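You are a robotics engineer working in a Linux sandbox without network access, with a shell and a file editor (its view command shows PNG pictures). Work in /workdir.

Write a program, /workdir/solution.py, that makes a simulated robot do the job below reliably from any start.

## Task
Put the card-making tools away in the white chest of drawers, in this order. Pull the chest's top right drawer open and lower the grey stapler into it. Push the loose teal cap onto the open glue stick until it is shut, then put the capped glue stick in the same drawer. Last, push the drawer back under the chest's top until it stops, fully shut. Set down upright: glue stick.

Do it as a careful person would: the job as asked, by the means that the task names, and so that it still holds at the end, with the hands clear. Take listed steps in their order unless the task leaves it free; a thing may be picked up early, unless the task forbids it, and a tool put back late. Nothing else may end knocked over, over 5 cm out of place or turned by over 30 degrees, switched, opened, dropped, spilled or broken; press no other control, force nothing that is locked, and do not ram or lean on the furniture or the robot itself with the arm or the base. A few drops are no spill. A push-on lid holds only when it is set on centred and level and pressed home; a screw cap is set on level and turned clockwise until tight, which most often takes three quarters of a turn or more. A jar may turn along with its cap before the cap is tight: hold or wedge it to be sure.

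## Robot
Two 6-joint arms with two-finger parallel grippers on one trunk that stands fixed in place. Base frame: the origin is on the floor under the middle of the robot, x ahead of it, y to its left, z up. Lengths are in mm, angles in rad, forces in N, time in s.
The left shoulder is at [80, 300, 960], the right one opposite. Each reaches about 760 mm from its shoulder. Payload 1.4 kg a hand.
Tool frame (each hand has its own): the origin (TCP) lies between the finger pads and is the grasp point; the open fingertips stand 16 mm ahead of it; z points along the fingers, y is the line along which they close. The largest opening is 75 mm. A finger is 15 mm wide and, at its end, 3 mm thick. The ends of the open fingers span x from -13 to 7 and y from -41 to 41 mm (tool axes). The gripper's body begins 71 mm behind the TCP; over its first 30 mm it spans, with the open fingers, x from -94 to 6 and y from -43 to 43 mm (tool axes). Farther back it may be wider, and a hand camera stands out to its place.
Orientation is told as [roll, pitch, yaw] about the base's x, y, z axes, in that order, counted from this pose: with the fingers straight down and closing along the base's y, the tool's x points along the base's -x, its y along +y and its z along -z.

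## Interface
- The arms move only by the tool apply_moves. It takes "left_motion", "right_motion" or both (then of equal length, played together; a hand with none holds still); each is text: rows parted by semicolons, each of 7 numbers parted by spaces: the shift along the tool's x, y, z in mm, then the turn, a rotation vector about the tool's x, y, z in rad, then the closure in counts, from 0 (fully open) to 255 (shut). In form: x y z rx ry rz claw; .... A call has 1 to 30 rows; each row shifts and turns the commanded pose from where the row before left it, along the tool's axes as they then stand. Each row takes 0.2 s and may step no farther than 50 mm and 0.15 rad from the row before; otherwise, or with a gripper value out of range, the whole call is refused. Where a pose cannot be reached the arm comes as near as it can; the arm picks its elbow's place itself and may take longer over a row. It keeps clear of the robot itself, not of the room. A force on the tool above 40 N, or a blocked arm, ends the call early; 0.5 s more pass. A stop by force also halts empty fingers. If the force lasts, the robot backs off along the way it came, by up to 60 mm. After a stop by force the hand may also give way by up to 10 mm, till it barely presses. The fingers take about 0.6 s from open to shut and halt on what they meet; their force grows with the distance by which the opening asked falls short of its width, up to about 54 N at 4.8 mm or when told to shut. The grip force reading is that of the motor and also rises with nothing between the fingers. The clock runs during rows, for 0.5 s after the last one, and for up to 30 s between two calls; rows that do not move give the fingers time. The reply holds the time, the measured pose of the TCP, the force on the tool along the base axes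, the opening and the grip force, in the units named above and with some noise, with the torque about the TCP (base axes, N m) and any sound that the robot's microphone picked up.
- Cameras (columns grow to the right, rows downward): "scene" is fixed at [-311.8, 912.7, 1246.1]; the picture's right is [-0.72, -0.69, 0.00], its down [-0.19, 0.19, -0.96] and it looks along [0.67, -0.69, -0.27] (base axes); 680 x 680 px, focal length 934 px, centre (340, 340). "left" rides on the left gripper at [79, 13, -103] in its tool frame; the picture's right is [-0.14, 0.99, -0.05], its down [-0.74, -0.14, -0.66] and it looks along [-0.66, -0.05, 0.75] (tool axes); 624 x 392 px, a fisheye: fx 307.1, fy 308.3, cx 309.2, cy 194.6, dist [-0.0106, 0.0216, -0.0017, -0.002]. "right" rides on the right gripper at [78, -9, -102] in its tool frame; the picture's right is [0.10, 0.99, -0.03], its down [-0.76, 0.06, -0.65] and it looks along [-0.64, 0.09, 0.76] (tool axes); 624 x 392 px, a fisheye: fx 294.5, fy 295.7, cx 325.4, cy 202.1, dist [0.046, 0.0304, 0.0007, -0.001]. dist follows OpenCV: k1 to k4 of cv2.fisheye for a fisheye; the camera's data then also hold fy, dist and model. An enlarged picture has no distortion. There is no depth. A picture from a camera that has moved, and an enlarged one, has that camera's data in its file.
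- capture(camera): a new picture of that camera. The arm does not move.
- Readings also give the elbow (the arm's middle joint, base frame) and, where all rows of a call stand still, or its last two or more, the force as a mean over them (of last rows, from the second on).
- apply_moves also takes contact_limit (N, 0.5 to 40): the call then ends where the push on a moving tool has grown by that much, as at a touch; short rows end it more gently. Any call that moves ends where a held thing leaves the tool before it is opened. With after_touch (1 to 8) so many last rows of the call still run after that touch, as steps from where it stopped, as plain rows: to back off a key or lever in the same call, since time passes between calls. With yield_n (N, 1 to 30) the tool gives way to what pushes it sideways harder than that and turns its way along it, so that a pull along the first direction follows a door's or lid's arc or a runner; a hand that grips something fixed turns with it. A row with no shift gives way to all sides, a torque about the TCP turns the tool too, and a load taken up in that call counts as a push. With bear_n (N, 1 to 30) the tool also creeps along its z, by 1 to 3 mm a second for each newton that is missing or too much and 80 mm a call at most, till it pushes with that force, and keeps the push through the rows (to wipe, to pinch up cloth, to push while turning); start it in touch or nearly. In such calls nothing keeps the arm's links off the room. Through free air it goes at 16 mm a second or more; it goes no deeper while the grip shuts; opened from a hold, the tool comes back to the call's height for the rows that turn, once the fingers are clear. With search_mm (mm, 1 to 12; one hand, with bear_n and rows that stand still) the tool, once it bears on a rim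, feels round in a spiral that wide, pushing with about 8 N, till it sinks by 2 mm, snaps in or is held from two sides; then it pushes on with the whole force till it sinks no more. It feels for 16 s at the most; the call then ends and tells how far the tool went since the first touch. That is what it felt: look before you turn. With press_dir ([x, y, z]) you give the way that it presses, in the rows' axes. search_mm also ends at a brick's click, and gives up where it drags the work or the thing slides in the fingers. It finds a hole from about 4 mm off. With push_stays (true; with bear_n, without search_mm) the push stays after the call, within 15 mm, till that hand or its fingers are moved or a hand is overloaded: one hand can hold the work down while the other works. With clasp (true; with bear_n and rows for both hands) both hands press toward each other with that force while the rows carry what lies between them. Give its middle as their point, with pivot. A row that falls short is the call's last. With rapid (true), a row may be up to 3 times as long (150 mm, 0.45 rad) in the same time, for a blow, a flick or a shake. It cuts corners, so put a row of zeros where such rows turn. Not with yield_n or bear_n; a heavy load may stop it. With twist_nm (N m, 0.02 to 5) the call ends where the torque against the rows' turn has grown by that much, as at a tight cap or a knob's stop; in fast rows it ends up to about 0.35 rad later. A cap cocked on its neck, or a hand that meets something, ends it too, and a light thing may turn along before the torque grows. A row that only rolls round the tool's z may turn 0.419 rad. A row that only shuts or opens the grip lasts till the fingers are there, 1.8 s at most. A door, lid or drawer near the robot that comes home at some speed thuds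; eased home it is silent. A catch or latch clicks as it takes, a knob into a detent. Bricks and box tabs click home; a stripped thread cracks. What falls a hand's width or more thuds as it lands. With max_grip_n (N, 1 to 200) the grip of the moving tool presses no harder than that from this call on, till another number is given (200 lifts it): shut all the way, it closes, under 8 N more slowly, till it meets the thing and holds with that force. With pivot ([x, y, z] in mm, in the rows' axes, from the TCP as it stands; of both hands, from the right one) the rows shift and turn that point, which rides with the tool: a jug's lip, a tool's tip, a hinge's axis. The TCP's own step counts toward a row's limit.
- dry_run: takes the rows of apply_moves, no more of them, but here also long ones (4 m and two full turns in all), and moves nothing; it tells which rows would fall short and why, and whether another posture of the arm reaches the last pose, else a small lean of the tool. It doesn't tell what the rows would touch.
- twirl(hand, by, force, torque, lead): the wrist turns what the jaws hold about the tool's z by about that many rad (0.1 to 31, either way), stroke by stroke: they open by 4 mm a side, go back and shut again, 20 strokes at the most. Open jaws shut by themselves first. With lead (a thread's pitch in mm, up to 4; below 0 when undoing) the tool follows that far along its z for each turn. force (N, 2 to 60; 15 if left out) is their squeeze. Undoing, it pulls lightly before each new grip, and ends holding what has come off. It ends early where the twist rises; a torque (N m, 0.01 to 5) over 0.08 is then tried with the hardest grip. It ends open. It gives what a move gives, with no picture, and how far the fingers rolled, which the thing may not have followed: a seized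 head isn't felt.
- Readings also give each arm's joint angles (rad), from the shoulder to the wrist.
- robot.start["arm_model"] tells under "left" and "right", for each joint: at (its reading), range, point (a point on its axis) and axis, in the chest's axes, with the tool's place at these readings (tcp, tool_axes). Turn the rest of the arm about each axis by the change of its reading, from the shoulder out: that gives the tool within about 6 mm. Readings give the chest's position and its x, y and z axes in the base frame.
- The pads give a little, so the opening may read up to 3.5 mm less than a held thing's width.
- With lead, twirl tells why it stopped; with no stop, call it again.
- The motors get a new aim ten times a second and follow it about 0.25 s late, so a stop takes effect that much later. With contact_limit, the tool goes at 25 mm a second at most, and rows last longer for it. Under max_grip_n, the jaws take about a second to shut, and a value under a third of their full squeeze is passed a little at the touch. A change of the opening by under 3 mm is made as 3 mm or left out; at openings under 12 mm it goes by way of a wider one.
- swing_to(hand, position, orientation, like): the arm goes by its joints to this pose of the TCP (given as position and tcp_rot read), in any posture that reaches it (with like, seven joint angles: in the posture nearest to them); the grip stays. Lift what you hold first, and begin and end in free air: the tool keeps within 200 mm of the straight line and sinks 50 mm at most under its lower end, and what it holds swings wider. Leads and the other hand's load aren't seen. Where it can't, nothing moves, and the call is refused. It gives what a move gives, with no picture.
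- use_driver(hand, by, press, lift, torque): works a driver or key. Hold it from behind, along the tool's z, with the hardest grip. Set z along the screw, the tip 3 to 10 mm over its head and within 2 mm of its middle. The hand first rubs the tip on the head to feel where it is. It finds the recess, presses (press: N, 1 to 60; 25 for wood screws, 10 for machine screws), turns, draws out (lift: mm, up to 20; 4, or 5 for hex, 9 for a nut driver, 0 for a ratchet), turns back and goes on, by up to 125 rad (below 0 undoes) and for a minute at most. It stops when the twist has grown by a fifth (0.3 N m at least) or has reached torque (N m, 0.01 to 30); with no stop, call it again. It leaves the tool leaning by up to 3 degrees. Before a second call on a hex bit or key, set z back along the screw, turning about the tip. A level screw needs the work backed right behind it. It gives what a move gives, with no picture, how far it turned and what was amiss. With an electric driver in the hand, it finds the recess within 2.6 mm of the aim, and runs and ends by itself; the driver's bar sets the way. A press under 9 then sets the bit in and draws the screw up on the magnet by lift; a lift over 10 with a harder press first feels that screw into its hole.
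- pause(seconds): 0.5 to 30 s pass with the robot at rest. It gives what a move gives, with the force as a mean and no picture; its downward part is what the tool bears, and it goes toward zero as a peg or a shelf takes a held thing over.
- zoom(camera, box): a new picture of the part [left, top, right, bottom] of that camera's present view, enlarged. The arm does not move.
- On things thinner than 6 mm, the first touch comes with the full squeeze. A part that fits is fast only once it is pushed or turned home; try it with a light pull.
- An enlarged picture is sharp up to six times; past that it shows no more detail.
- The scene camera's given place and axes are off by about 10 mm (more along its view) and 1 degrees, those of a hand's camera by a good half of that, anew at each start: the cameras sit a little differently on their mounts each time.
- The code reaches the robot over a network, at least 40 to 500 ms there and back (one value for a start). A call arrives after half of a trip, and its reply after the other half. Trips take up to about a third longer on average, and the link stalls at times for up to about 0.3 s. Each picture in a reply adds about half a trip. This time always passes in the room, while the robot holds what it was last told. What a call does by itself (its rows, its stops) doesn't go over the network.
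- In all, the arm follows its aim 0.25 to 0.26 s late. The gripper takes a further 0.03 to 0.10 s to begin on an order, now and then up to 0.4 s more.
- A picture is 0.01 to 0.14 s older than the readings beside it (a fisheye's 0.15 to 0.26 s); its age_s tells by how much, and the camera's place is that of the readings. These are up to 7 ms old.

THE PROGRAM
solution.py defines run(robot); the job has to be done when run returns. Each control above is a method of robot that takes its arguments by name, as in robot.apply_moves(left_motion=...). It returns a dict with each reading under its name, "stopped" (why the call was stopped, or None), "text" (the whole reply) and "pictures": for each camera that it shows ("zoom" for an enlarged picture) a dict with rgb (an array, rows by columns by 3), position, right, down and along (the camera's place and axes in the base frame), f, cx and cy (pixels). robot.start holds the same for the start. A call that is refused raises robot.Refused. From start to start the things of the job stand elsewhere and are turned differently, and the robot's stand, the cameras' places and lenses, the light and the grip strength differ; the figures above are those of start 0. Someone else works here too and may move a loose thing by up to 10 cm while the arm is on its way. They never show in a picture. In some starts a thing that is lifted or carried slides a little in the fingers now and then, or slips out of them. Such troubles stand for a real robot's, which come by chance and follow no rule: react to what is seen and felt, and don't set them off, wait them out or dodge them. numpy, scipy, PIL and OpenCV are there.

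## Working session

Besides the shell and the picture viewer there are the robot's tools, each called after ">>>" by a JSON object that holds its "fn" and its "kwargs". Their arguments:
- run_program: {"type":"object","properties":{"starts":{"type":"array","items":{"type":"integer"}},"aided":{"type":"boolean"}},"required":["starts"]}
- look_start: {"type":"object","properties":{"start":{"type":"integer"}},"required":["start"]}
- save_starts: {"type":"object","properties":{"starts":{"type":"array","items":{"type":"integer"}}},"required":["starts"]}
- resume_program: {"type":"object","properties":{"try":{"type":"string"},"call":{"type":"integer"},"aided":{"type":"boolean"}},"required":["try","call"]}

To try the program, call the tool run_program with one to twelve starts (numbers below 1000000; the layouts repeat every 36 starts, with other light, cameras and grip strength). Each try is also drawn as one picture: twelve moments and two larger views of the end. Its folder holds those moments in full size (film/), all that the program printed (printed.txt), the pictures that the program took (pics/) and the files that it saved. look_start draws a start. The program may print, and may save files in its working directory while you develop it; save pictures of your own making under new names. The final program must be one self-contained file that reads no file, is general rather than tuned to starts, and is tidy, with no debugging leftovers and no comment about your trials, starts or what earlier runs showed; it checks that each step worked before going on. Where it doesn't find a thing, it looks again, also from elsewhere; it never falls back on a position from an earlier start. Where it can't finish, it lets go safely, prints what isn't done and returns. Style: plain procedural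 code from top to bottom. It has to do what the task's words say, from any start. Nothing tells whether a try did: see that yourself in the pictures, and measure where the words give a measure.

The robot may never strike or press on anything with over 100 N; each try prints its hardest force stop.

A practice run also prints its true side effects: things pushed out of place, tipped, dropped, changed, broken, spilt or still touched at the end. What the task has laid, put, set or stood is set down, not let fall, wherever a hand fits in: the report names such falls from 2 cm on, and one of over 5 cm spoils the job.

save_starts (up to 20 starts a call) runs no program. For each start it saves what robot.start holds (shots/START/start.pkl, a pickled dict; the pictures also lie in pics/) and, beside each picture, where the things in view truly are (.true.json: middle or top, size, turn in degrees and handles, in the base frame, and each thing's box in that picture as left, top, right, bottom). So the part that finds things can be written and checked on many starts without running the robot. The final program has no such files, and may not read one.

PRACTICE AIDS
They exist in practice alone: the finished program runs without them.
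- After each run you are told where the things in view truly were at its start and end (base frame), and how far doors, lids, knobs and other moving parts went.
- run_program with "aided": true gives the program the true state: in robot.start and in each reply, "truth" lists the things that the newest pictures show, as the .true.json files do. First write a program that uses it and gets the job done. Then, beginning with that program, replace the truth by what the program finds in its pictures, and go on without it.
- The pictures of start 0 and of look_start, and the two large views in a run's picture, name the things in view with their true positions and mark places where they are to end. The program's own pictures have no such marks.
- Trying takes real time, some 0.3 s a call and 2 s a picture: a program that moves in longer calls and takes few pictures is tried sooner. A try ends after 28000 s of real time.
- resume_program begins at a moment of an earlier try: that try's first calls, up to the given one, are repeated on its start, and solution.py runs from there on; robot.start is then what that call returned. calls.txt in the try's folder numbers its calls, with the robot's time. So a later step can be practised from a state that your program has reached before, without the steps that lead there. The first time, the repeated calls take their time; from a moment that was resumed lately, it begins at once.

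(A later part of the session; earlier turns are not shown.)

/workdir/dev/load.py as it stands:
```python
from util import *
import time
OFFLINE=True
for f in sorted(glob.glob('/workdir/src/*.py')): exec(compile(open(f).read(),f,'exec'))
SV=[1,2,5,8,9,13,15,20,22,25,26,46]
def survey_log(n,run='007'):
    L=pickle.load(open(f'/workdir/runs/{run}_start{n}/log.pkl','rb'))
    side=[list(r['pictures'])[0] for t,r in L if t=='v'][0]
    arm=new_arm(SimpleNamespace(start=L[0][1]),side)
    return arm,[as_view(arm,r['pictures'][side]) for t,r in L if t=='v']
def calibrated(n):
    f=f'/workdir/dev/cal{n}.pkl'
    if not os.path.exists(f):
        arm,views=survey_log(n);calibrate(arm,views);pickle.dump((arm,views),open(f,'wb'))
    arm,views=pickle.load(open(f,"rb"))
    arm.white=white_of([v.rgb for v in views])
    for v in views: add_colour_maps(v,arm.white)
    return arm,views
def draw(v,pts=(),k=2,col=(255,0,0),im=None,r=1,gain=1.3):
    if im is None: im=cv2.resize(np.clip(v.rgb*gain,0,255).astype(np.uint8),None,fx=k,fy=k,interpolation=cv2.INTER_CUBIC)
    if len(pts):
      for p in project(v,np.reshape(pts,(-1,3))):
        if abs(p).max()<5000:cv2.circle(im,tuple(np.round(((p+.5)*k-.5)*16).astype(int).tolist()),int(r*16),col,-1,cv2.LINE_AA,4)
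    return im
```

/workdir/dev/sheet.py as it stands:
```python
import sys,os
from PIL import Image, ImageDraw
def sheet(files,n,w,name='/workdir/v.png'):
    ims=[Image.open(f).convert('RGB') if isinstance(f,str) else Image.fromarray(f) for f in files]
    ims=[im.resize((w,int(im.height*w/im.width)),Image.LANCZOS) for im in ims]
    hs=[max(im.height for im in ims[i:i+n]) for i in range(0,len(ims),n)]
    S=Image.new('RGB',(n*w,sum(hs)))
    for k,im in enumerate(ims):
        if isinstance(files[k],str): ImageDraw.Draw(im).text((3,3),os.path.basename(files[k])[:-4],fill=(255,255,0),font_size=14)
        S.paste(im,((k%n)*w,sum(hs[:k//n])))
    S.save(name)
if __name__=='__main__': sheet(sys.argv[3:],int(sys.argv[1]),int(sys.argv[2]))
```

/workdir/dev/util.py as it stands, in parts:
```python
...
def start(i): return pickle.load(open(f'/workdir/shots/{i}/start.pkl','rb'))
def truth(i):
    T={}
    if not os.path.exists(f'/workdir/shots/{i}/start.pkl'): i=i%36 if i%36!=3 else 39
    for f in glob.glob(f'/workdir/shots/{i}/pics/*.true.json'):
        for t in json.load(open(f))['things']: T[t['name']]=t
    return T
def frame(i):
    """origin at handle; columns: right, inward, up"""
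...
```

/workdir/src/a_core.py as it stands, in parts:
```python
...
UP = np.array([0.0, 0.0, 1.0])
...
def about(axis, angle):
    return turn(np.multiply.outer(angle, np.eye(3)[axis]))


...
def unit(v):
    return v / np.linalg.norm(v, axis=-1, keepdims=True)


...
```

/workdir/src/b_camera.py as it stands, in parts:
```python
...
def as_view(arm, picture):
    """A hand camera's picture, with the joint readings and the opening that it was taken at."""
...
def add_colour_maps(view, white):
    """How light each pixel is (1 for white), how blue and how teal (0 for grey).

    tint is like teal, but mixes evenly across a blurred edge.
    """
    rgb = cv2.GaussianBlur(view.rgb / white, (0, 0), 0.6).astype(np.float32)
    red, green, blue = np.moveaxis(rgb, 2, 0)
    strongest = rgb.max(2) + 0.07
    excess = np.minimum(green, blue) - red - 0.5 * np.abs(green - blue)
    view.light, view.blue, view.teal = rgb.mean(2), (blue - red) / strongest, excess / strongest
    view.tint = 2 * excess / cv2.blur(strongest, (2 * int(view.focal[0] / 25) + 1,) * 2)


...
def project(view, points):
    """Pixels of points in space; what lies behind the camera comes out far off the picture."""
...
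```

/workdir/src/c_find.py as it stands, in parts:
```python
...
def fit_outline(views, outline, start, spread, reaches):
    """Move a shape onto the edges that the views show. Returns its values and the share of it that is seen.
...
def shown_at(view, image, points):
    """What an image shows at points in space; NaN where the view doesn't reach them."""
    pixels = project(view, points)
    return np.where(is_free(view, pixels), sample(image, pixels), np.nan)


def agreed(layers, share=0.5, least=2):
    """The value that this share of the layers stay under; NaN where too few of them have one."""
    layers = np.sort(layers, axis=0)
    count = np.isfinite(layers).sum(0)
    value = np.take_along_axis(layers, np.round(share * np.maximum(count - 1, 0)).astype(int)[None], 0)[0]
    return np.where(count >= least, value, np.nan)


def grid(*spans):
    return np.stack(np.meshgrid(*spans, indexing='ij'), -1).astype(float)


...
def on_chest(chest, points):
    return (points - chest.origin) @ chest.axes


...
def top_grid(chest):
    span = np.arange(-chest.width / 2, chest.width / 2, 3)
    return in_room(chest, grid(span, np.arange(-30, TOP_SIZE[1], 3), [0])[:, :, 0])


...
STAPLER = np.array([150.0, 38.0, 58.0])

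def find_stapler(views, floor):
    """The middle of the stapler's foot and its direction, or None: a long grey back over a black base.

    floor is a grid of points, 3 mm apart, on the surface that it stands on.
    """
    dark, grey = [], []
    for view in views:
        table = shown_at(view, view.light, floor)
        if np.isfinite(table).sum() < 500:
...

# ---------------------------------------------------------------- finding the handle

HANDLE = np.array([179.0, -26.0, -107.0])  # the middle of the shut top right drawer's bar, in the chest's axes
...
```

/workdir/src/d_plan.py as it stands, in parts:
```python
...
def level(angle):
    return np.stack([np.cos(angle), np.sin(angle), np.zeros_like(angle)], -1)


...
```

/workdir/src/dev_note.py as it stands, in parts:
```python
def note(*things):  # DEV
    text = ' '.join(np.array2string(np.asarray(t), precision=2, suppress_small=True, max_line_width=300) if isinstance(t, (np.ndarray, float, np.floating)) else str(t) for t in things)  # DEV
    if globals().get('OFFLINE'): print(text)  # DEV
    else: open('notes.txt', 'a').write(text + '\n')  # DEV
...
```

>>> {"fn": "run_program", "kwargs": {"starts": [55,42], "aided": true}}

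```text
start 55: the program ran to its end; ended at 168 s after 79 calls; force stops 0; side effects: none; picture: runs/014_start55/film.png
truly, at the start (base frame, mm): top right craft chest drawer middle [702.0, 325.0, 714.0], slid to 0.0 (shut 0.0, open 333.0); stapler middle [525.0, 456.0, 852.0], turned -112.0 degrees; glue stick middle [413.0, 510.0, 884.0], turned -30.0 degrees; stapler arm middle [524.0, 455.0, 878.0], turned to -0.0 degrees (shut 0.0, open 9.0); glue stick cap middle [327.0, 582.0, 855.0], turned -36.0 degrees; top left craft chest drawer middle [456.0, 585.0, 714.0], slid to 0.0 (shut 0.0, open 333.0)
truly, at the end (base frame, mm): top right craft chest drawer middle [534.0, 166.0, 714.0], slid to 231.4 (shut 0.0, open 333.0); stapler middle [525.0, 456.0, 852.0], turned -112.0 degrees; top right craft chest drawer inside top [575.0, 205.0, 680.0], turned -46.0 degrees; glue stick middle [413.0, 510.0, 884.0], turned -30.0 degrees; stapler arm middle [524.0, 455.0, 878.0], turned to -0.0 degrees (shut 0.0, open 9.0); hole punch lever middle [678.0, 598.0, 893.0], turned to -0.0 degrees (shut 0.0, open 16.0); glue stick cap middle [327.0, 582.0, 855.0], turned -36.0 degrees; dish cloth middle [735.0, 353.0, 837.0], its own corners [[513.0, 350.0, 838.0], [731.0, 140.0, 838.0], [946.0, 355.0, 837.0], [728.0, 565.0, 839.0]], 100% lying open; hole punch middle [685.0, 605.0, 855.0], turned -46.0 degrees; top left craft chest drawer middle [456.0, 585.0, 714.0], slid to 0.0 (shut 0.0, open 333.0); wave folder flap middle [618.0, 246.0, 683.0], turned to -0.0 degrees (shut 0.0, open 178.0); wave embossing folder middle [618.0, 246.0, 681.0], turned -43.0 degrees; second left craft chest drawer middle [456.0, 585.0, 541.0], slid to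 0.0 (shut 0.0, open 333.0)
truly, parts that move: top right craft chest drawer slides from 0 (shut) to 333 (open) mm: 0 at the start, 0 to 231.4 on the way, 231.4 at the end; stapler arm turns from 0 (shut) to 9 (open) degrees: -0 at the start, -0 to -0 on the way, -0 at the end; top left craft chest drawer slides from 0 (shut) to 333 (open) mm: 0 at the start, 0 to 0 on the way, 0 at the end; dye pump slides from 0 (shut) to 13 (open) mm: -0 at the start, -0 to -0 on the way, -0 at the end; hole punch lever turns from 0 (shut) to 16 (open) degrees: -0 at the start, -0 to -0 on the way, -0 at the end; second right craft chest drawer slides from 0 (shut) to 333 (open) mm: 0 at the start, 0 to 0 on the way, 0 at the end; third right craft chest drawer slides from 0 (shut) to 333 (open) mm: 0 at the start, 0 to 0 on the way, 0 at the end; second left craft chest drawer slides from 0 (shut) to 333 (open) mm: 0 at the start, 0 to 0 on the way, 0 at the end
FAILED the stapler does not keep still

start 42: the program ran to its end; ended at 201 s after 101 calls; force stops 0; side effects: none; picture: runs/014_start42/film.png
truly, at the start (base frame, mm): top right craft chest drawer middle [287.0, -870.0, 725.0], slid to 0.0 (shut 0.0, open 333.0); stapler middle [383.0, -636.0, 864.0], turned -78.0 degrees; glue stick middle [538.0, -552.0, 894.0], turned 28.0 degrees; paper offcut middle [536.0, -200.0, 788.0], its own corners [[489.0, -161.0, 788.0], [564.0, -255.0, 788.0], [583.0, -239.0, 788.0], [508.0, -146.0, 788.0]], 100% lying open; glue stick cap middle [528.0, -479.0, 866.0], turned -152.0 degrees; tea bag pocket middle [593.0, -108.0, 788.0], its own corners [[543.0, -94.0, 788.0], [588.0, -160.0, 788.0], [643.0, -122.0, 788.0], [597.0, -57.0, 788.0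]], 100% lying open; card blank middle [660.0, -197.0, 788.0], its own corners [[667.0, -124.0, 788.0], [588.0, -214.0, 788.0], [652.0, -270.0, 788.0], [731.0, -180.0, 788.0]], 100% lying open; dye pump middle [714.0, -365.0, 942.0], slid to -0.0 (shut 0.0, open 13.0); walnut dye bottle middle [719.0, -377.0, 849.0], turned -158.0 degrees; stapler arm middle [383.0, -637.0, 889.0], turned to -0.0 degrees (shut 0.0, open 9.0); top left craft chest drawer middle [541.0, -618.0, 725.0], slid to 0.0 (shut 0.0, open 333.0); tea bag pocket middle [664.0, -31.0, 788.0], its own corners [[658.0, 21.0, 788.0], [614.0, -46.0, 788.0], [669.0, -82.0, 788.0], [713.0, -16.0, 788.0]], 100% lying open; tea bag pocket middle [727.0, -102.0, 788.0], its own corners [[739.0, -51.0, 788.0], [675.0, -99.0, 788.0], [715.0, -152.0, 788.0], [779.0, -104.0, 788.0]], 100% lying open; wooden tray middle [816.0, -242.0, 799.0], turned -131.0 degrees; paper offcut middle [789.0, -135.0, 788.0], its own corners [[797.0, -105.0, 788.0], [764.0, -155.0, 788.0], [780.0, -166.0, 788.0], [813.0, -116.0, 788.0]], 100% lying open; tea jug middle [826.0, -445.0, 838.0], turned -36.0 degrees
truly, at the end (base frame, mm): top right craft chest drawer middle [141.0, -724.0, 725.0], slid to 207.1 (shut 0.0, open 333.0); stapler middle [383.0, -636.0, 864.0], turned -78.0 degrees; top right craft chest drawer inside top [180.0, -763.0, 691.0], turned -135.0 degrees; glue stick middle [538.0, -552.0, 894.0], turned 28.0 degrees; stapler arm middle [383.0, -637.0, 889.0], turned to -0.0 degrees (shut 0.0, open 9.0); glue stick cap middle [528.0, -479.0, 866.0], turned -152.0 degrees; top left craft chest drawer middle [541.0, -618.0, 725.0], slid to 0.0 (shut 0.0, open 333.0); dish cloth middle [316.0, -902.0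, 848.0], its own corners [[307.0, -680.0, 849.0], [102.0, -903.0, 849.0], [322.0, -1113.0, 849.0], [527.0, -891.0, 850.0]], 100% lying open; hole punch lever middle [603.0, -827.0, 902.0], turned to -0.0 degrees (shut 0.0, open 16.0); hole punch middle [608.0, -835.0, 865.0], turned -148.0 degrees; wave folder flap middle [223.0, -806.0, 694.0], turned to -0.0 degrees (shut 0.0, open 178.0); wave embossing folder middle [223.0, -806.0, 692.0], turned -132.0 degrees; brick folder flap middle [117.0, -699.0, 694.0], turned to -0.0 degrees (shut 0.0, open 178.0); brick embossing folder middle [117.0, -699.0, 692.0], turned -135.0 degrees; dye pump middle [714.0, -365.0, 942.0], slid to -0.0 (shut 0.0, open 13.0); second left craft chest drawer middle [541.0, -618.0, 552.0], slid to 0.0 (shut 0.0, open 333.0)
truly, parts that move: top right craft chest drawer slides from 0 (shut) to 333 (open) mm: 0 at the start, 0 to 207.1 on the way, 207.1 at the end; dye pump slides from 0 (shut) to 13 (open) mm: -0 at the start, -0 to -0 on the way, -0 at the end; stapler arm turns from 0 (shut) to 9 (open) degrees: -0 at the start, -0 to -0 on the way, -0 at the end; top left craft chest drawer slides from 0 (shut) to 333 (open) mm: 0 at the start, 0 to 0 on the way, 0 at the end; second right craft chest drawer slides from 0 (shut) to 333 (open) mm: 0 at the start, 0 to 0 on the way, 0 at the end; third right craft chest drawer slides from 0 (shut) to 333 (open) mm: 0 at the start, 0 to 0 on the way, 0 at the end; brick folder flap turns from 0 (shut) to 178 (open) degrees: -0 at the start, -0 to -0 on the way, -0 at the end; wave folder flap turns from 0 (shut) to 178 (open) degrees: -0 at the start, -0 to -0 on the way, -0 at the end
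FAILED the stapler does not keep still
```

```bash
cd /workdir; for n in 55 42; do grep -v '^slide\|^press ' runs/014_start$n/notes.txt | tail -n +6| cut -c1-170 | tr -s ' '; echo; done
```

```text
bar 0.5 0.24 0.
pull 0.08 [ 0. -2. 2.] 0.1 1. 1. 240.
bar 230. 0.18 -0.
open True 230. 231.4
stapler 0.62 [505.03 453.17 842.68] [0.43 0.9 0. ]
round 4 0.35 [397.92 505.87 841.33 90.65 0. 0. ] 0.94
round 1 0.31 [312.58 577.64 842.56 88.19 -0. 0. ] 1.
move stapler 0.3 0.01 0.46
stapler 0.53 [397.03 531.17 842.68] [-0.24 0.97 0. ]
in place True 133.22
stapler 0.58 [505.03 453.17 842.68] [0.46 0.89 0. ]
round 4 0.34 [397.95 506.12 840.8 90.7 -0. 0. ] 0.91
round 1 0.3 [313.06 576.94 843.07 88.17 -0. 0. ] 1.
move stapler 0.3 0.01 0.46
stapler 0.55 [397.03 531.17 842.68] [-0.24 0.97 0. ]
in place True 133.22
stapler 0.6 [505.03 453.17 842.68] [0.46 0.89 0. ]
round 4 0.32 [397.67 506.16 840.78 90.8 0. 0. ] 0.92
round 1 0.3 [312.69 577.6 842.57 88.21 0. 0. ] 1.
move stapler 0.3 0.01 0.46
stapler 0.53 [397.03 531.17 842.68] [-0.24 0.97 0. ]
in place True 133.22
stapler 0.59 [505.03 453.17 842.68] [0.46 0.89 0. ]
round 4 0.34 [397.78 505.94 841.06 90.54 0. 0. ] 0.9
round 1 0.29 [312.71 577.49 842.57 88.58 0. 0. ] 1.
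move stapler 0.3 0.01 0.46
stapler 0.54 [397.03 531.17 842.68] [-0.24 0.97 0. ]
in place True 133.22
FAILED the stapler does not keep still

bar 0. 0.37 0.01
pull 0.29 [35. -2. 2.] -0. 0.6 0.6 170.
bar 168. 0.08 0.
shove [ 0. 76. 50.] -0. -0.1 -0.1 [0.]
bar 219.5 -0. -0.
bar 207.5 0.1 -0.
open True 207.5 207.1
stapler 0.65 [ 164.34 -721.25 850.81] [-0.71 -0.71 0. ]
round 4 0.4 [ 531.31 -554.03 850.23 87.35 0. 0. ] 0.91
round 1 0.32 [ 520.8 -481.7 849.06 84.06 0. 0. ] 1.
move stapler 0.2 0.05 0.42
stapler 0.5
in place False 0.
stapler 1.07 [ 372.37 -636.74 850.81] [ 0.12 -0.99 0. ]
round 4 0.4 [ 532.84 -554.58 850.77 87.55 -0. 0. ] 0.99
round 1 0.35 [ 516.39 -483.39 852.35 81.28 -0. 0. ] 1.
move stapler 0.2 0.06 0.44
stapler 0.53 [ 369.37 -681.74 850.81] [-0.37 0.93 0. ]
in place True 45.1
stapler 0.62 [ 164.34 -721.25 850.81] [-0.71 -0.71 0. ]
round 4 0.38 [ 532.04 -553.76 850.09 87.56 0. 0. ] 0.93
round 1 0.3 [ 521.06 -481.34 849.5 84. 0. 0. ] 1.
move stapler 0.2 0.05 0.42
stapler 0.5
in place False 0.
stapler 1.07 [ 372.37 -636.74 850.81] [ 0.12 -0.99 0. ]
round 4 0.38 [ 530.32 -554.95 851.26 86.69 -0. 0. ] 0.99
round 1 0.36 [ 515.9 -483.37 852.1 81.21 -0. -0. ] 1.
move stapler 0.2 0.06 0.44
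stapler 0.53 [ 372.37 -678.74 850.81] [-0.37 0.93 0. ]
in place True 42.
FAILED the stapler does not keep still
```

```bash
cd /workdir; ls runs/014_start55/pics/*.png | wc -l; a=$(ls runs/014_start55/pics/*left.png | tail -3); b=$(ls runs/014_start42/pics/*right.png | tail -6); python dev/sheet.py 3 560 $a $b
```

```text
29
```

View /workdir/v.png

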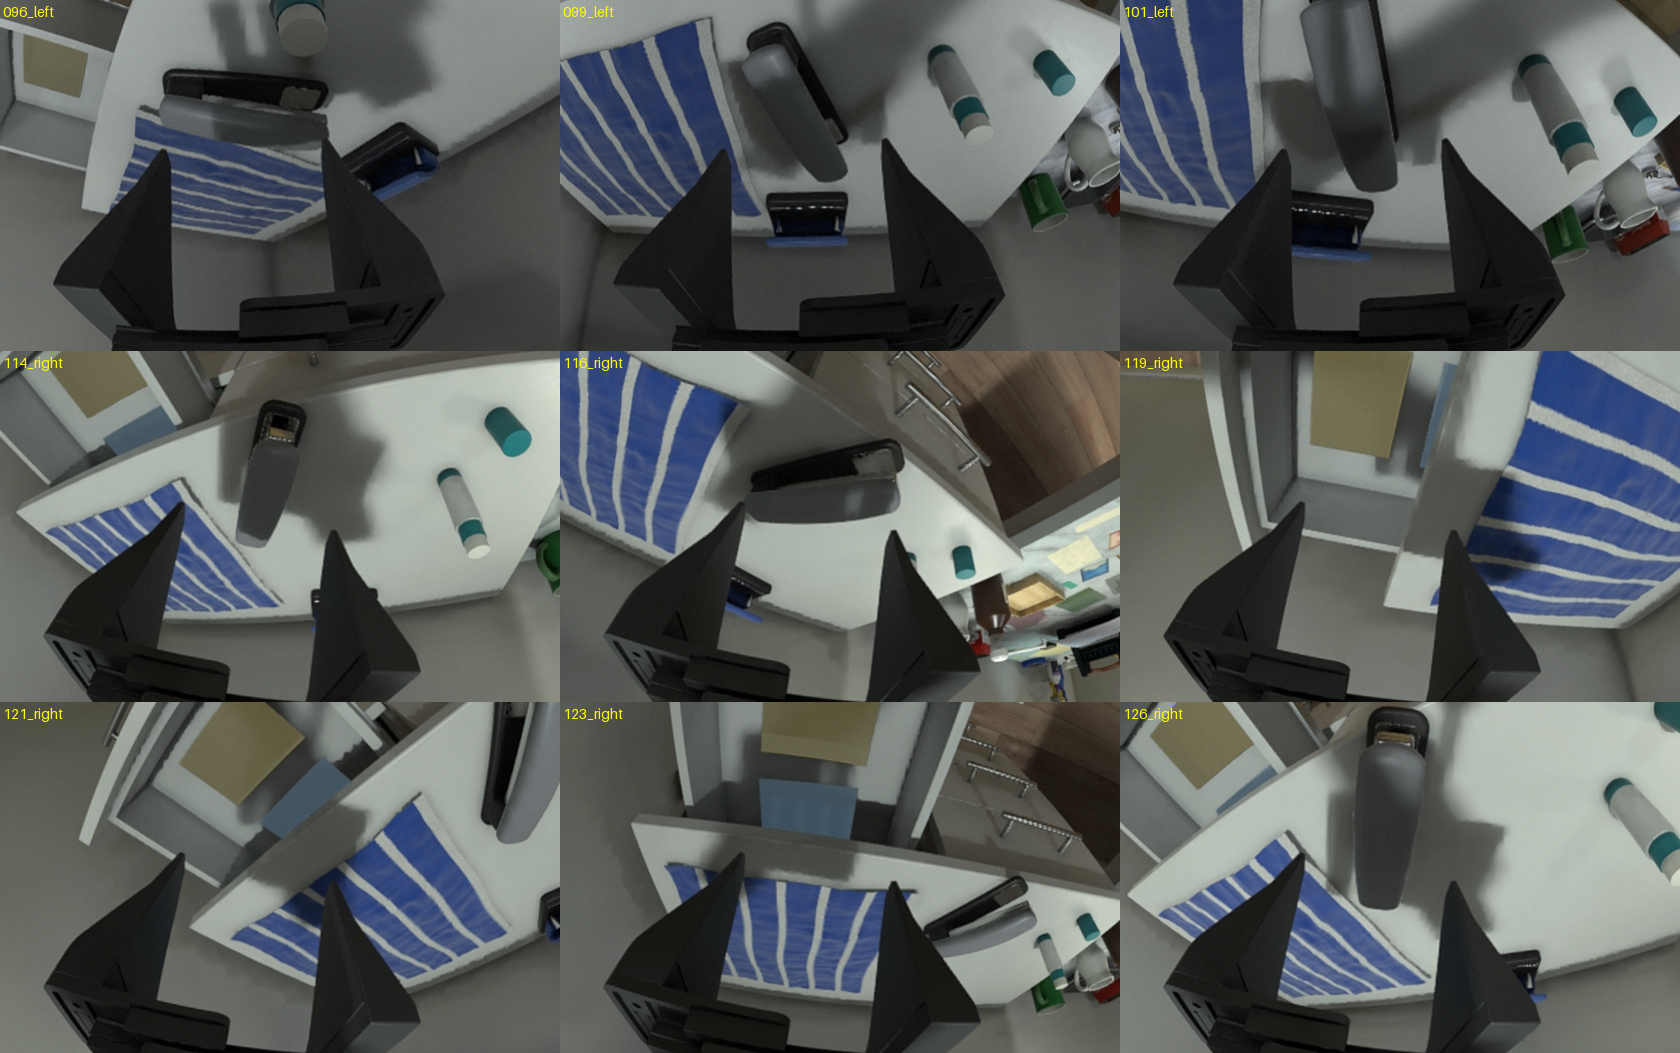

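```bash
cd /workdir; cat runs/014_start55/pics/096_left.json | head -c 600; cat >> dev/load.py <<'E'
def run_views(d,zoom=False):
    from PIL import Image
    d='/workdir/runs/'+d;job=pickle.load(open(d+'/log.pkl','rb'));arm=job.arm;arm.reply=dict(arm.reply);arm.reply[arm.side+'_grip_width']=75;V={}
    for f in sorted(glob.glob(d+'/pics/*_%s.png'%('zoom' if zoom else arm.side))):
        p=json.load(open(f[:-4]+'.json'));p={k:np.array(v) if isinstance(v,list) else v for k,v in p.items()};p['rgb']=np.array(Image.open(f).convert('RGB'))
        V[int(os.path.basename(f)[:3])]=as_view(arm,p)
    return job,V
E
python - <<'E'
p='src/c_find.py';s=open(p).read()
a=s.index('def find_stapler(');b=s.index('# ---------------------------------------------------------------- finding the handle')
s=s[:a]+'''def base_edges(yaw):
    """The four straight edges of the stapler's base, from its middle: the outward direction and the points of each."""
    for side in range(4):
        outward, (out, along) = level(yaw + side * np.pi / 2), np.roll(STAPLER[:2], side) / 2
        yield outward, out * outward + np.outer(np.linspace(7 - along, along - 7, int(along / 4) + 2), np.cross(UP, outward))


def base_outline(start):
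    """The edges of the stapler's black base that face the camera. Values: the foot's place and the direction."""
    def outline(values, view):
        return [(view.black, values[:3] + edge, values[:3] + edge - 5 * outward)
                for (outward, edge), (first, at) in zip(base_edges(values[3]), base_edges(start[3]))
                if unit(view.place - start[:3] - at.mean(0)) @ first > 0.1]
    return outline


def find_stapler(views, floor):
    """The middle of the stapler's foot and its direction, or None: a grey back over a long black base.

    floor is a grid of points, 3 mm apart, on the surface that it stands on.
    """
    steps = unit(np.array([floor[1, 0], floor[0, 1]]) - floor[0, 0])
    black = np.float32([shown_at(view, view.black, floor) for view in views])
    fall = np.stack([-9 * ndimage.gaussian_filter(black, (0, 1.5, 1.5), order, radius=3) / 2 for order in ((0, 1, 0), (0, 0, 1))], -1)
    toward = np.float32([unit(view.place - floor) @ steps.T for view in views]) * np.isfinite(fall)
    fall = np.nan_to_num(fall)
    grey = [shown_at(view, np.float32((view.black < 0.8) & (view.blue < 0.22)), floor + 48 * UP) for view in views]
    grey = np.float32(np.nan_to_num(agreed(grey, 0.3, 1), nan=0.8))

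    def mean_along(image, points):
        kernel = np.zeros((55, 55), np.float32)
        np.add.at(kernel, tuple(np.round(points @ steps.T / 3).astype(int).T + 27), 1 / len(points))
        return cv2.filter2D(image, -1, kernel, borderType=cv2.BORDER_CONSTANT)

    best = (0.4, None)
    for yaw in np.radians(np.arange(0, 180, 3)):
        found, sought = 0, 6
        for outward, edge in base_edges(yaw):
            outward = np.float32(steps @ outward)
            facing = np.clip(4 * toward @ outward - 0.2, 0, 1) * len(edge)
            found = found + mean_along((facing * (fall @ outward)).sum(0), edge)
            sought = sought + mean_along(facing.sum(0), edge)
        score = found / sought * mean_along(grey, np.outer(np.arange(-60, 61, 6), level(yaw)))
        if score.max() > best[0]:
            best = (score.max(), np.r_[floor.reshape(-1, 3)[score.argmax()], yaw])
    note('stapler', *best)  # DEV
    return None if best[1] is None else fit_stapler(views, best[1])


def fit_stapler(views, start):
    values, seen = fit_outline(views, base_outline(start), start, [5, 5, 1, 0.08], (8, 4, 3))
    note('fit', values, seen)  # DEV
    return values if seen > 0.5 else None


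'''+s[b:]
open(p,'w').write(s)
p='src/b_camera.py';s=open(p).read()
s=s.replace("    view.tint =","    view.black = np.clip((0.3 - view.light) / 0.12, 0, 1) * (view.blue < 0.25)\n    view.tint =")
open(p,'w').write(s)
E
cat > dev/t25.py <<'E'
from load import *
import load
N=[];load.note=lambda *a:N.append(a)
ims=[]
def test(tag,n,views,c):
    h,F=frame(n);T=truth(n)['stapler'];tr=(np.array(T['centre'])-h)@F+HANDLE;G=top_grid(c);N.clear();t=time.time()
    r=find_stapler(views,G);t=time.time()-t
    if r is None:print(tag,'NONE',N);return
    out=(tag,(on_chest(c,r[:3])-tr)[:2]@about(2,np.radians(T['yaw'])-c.yaw)[:2,:2],round((np.degrees(r[3]-c.yaw+np.arctan2(F[1,0],F[0,0]))-T['yaw']+90)%180-90),'%.2f %.2f'%(N[0][1],N[1][2]),'%.1fs'%t)
    keep=[v.black for v in views]
    for v in views:
        P=r[:3]+grid([-85,85],[-28,28],[-3,60]).reshape(-1,3)@about(2,r[3]).T;P=np.vstack([np.linspace(a,b,9) for a in P for b in P]);v.black=cv2.fillConvexPoly(v.black.copy(),cv2.convexHull(project(v,P).astype(np.int32)),0)
    N.clear();find_stapler(views,G);print(*out,'2nd %.2f'%N[0][1],'%.2f'%N[-1][-1] if len(N)>1 else '')
    for v,b in zip(views,keep):v.black=b
if __name__=='__main__':
  for n in SV:
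    arm,views=calibrated(n);c=pickle.load(open(f'/workdir/dev/chest{n}.pkl','rb'));s,k,_=pickle.load(open(f'/workdir/dev/things{n}.pkl','rb'));c.origin[2]=s[2]
    test(n,n,views,c);ims.append(np.hstack([draw(views[4],k=1),(np.dstack([views[4].black]*3)*255).astype(np.uint8)]))
  for d,n,ks in (('014_start55',55,[(96,99),(96,),(99,)]),('014_start42',42,[(114,116),(121,123),(116,)])):
    job,V=run_views(d)
    for k in ks:test(k,n,[V[i] for i in k],job.chest)
  sheet(ims,3,620)
E
cd dev; python t25.py
```

```text
{"position": [338.4, 505.5, 1033.5], "right": [0.173, 0.9777, 0.1195], "down": [0.4093, -0.1817, 0.8942], "along": [0.8958, -0.1058, -0.4316], "f": 337.2, "cx": 312.3, "cy": 194.7, "fy": 338.6, "dist": [0.0175, 0.0084, -0.001, -0.0008], "model": "fisheye", "age_s": 0.225}1 [0.23 5.09] 0 0.91 0.94 1.2s 2nd 0.40 
2 [-0.23  2.81] 0 0.96 0.99 1.3s 2nd 0.40 
5 [ -9.46 -10.06] -1 0.67 0.84 1.2s 2nd 0.41 0.76
8 [2.22 5.77] 0 0.81 0.98 1.3s 2nd 0.52 0.91
9 [ 1.64 -4.38] 0 0.83 0.98 1.3s 2nd 0.42 0.86
13 [ 1.66 -3.15] 0 0.87 0.99 1.2s 2nd 0.47 0.85
15 [-10.22   1.58] 0 0.80 0.97 1.2s 2nd 0.48 1.00
20 [10.27 -4.42] 0 0.72 0.98 1.2s 2nd 0.42 0.95Traceback (most recent call last):
  File "/workdir/dev/t25.py", line 17, in <module>
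    arm,views=calibrated(n);c=pickle.load(open(f'/workdir/dev/chest{n}.pkl','rb'));s,k,_=pickle.load(open(f'/workdir/dev/things{n}.pkl','rb'));c.origin[2]=s[2]
                                                                                                     ~~~~^^^^^^^^^^^^^^^^^^^^^^^^^^^^^^^^^^^^
FileNotFoundError: [Errno 2] No such file or directory: '/workdir/dev/things22.pkl'
```

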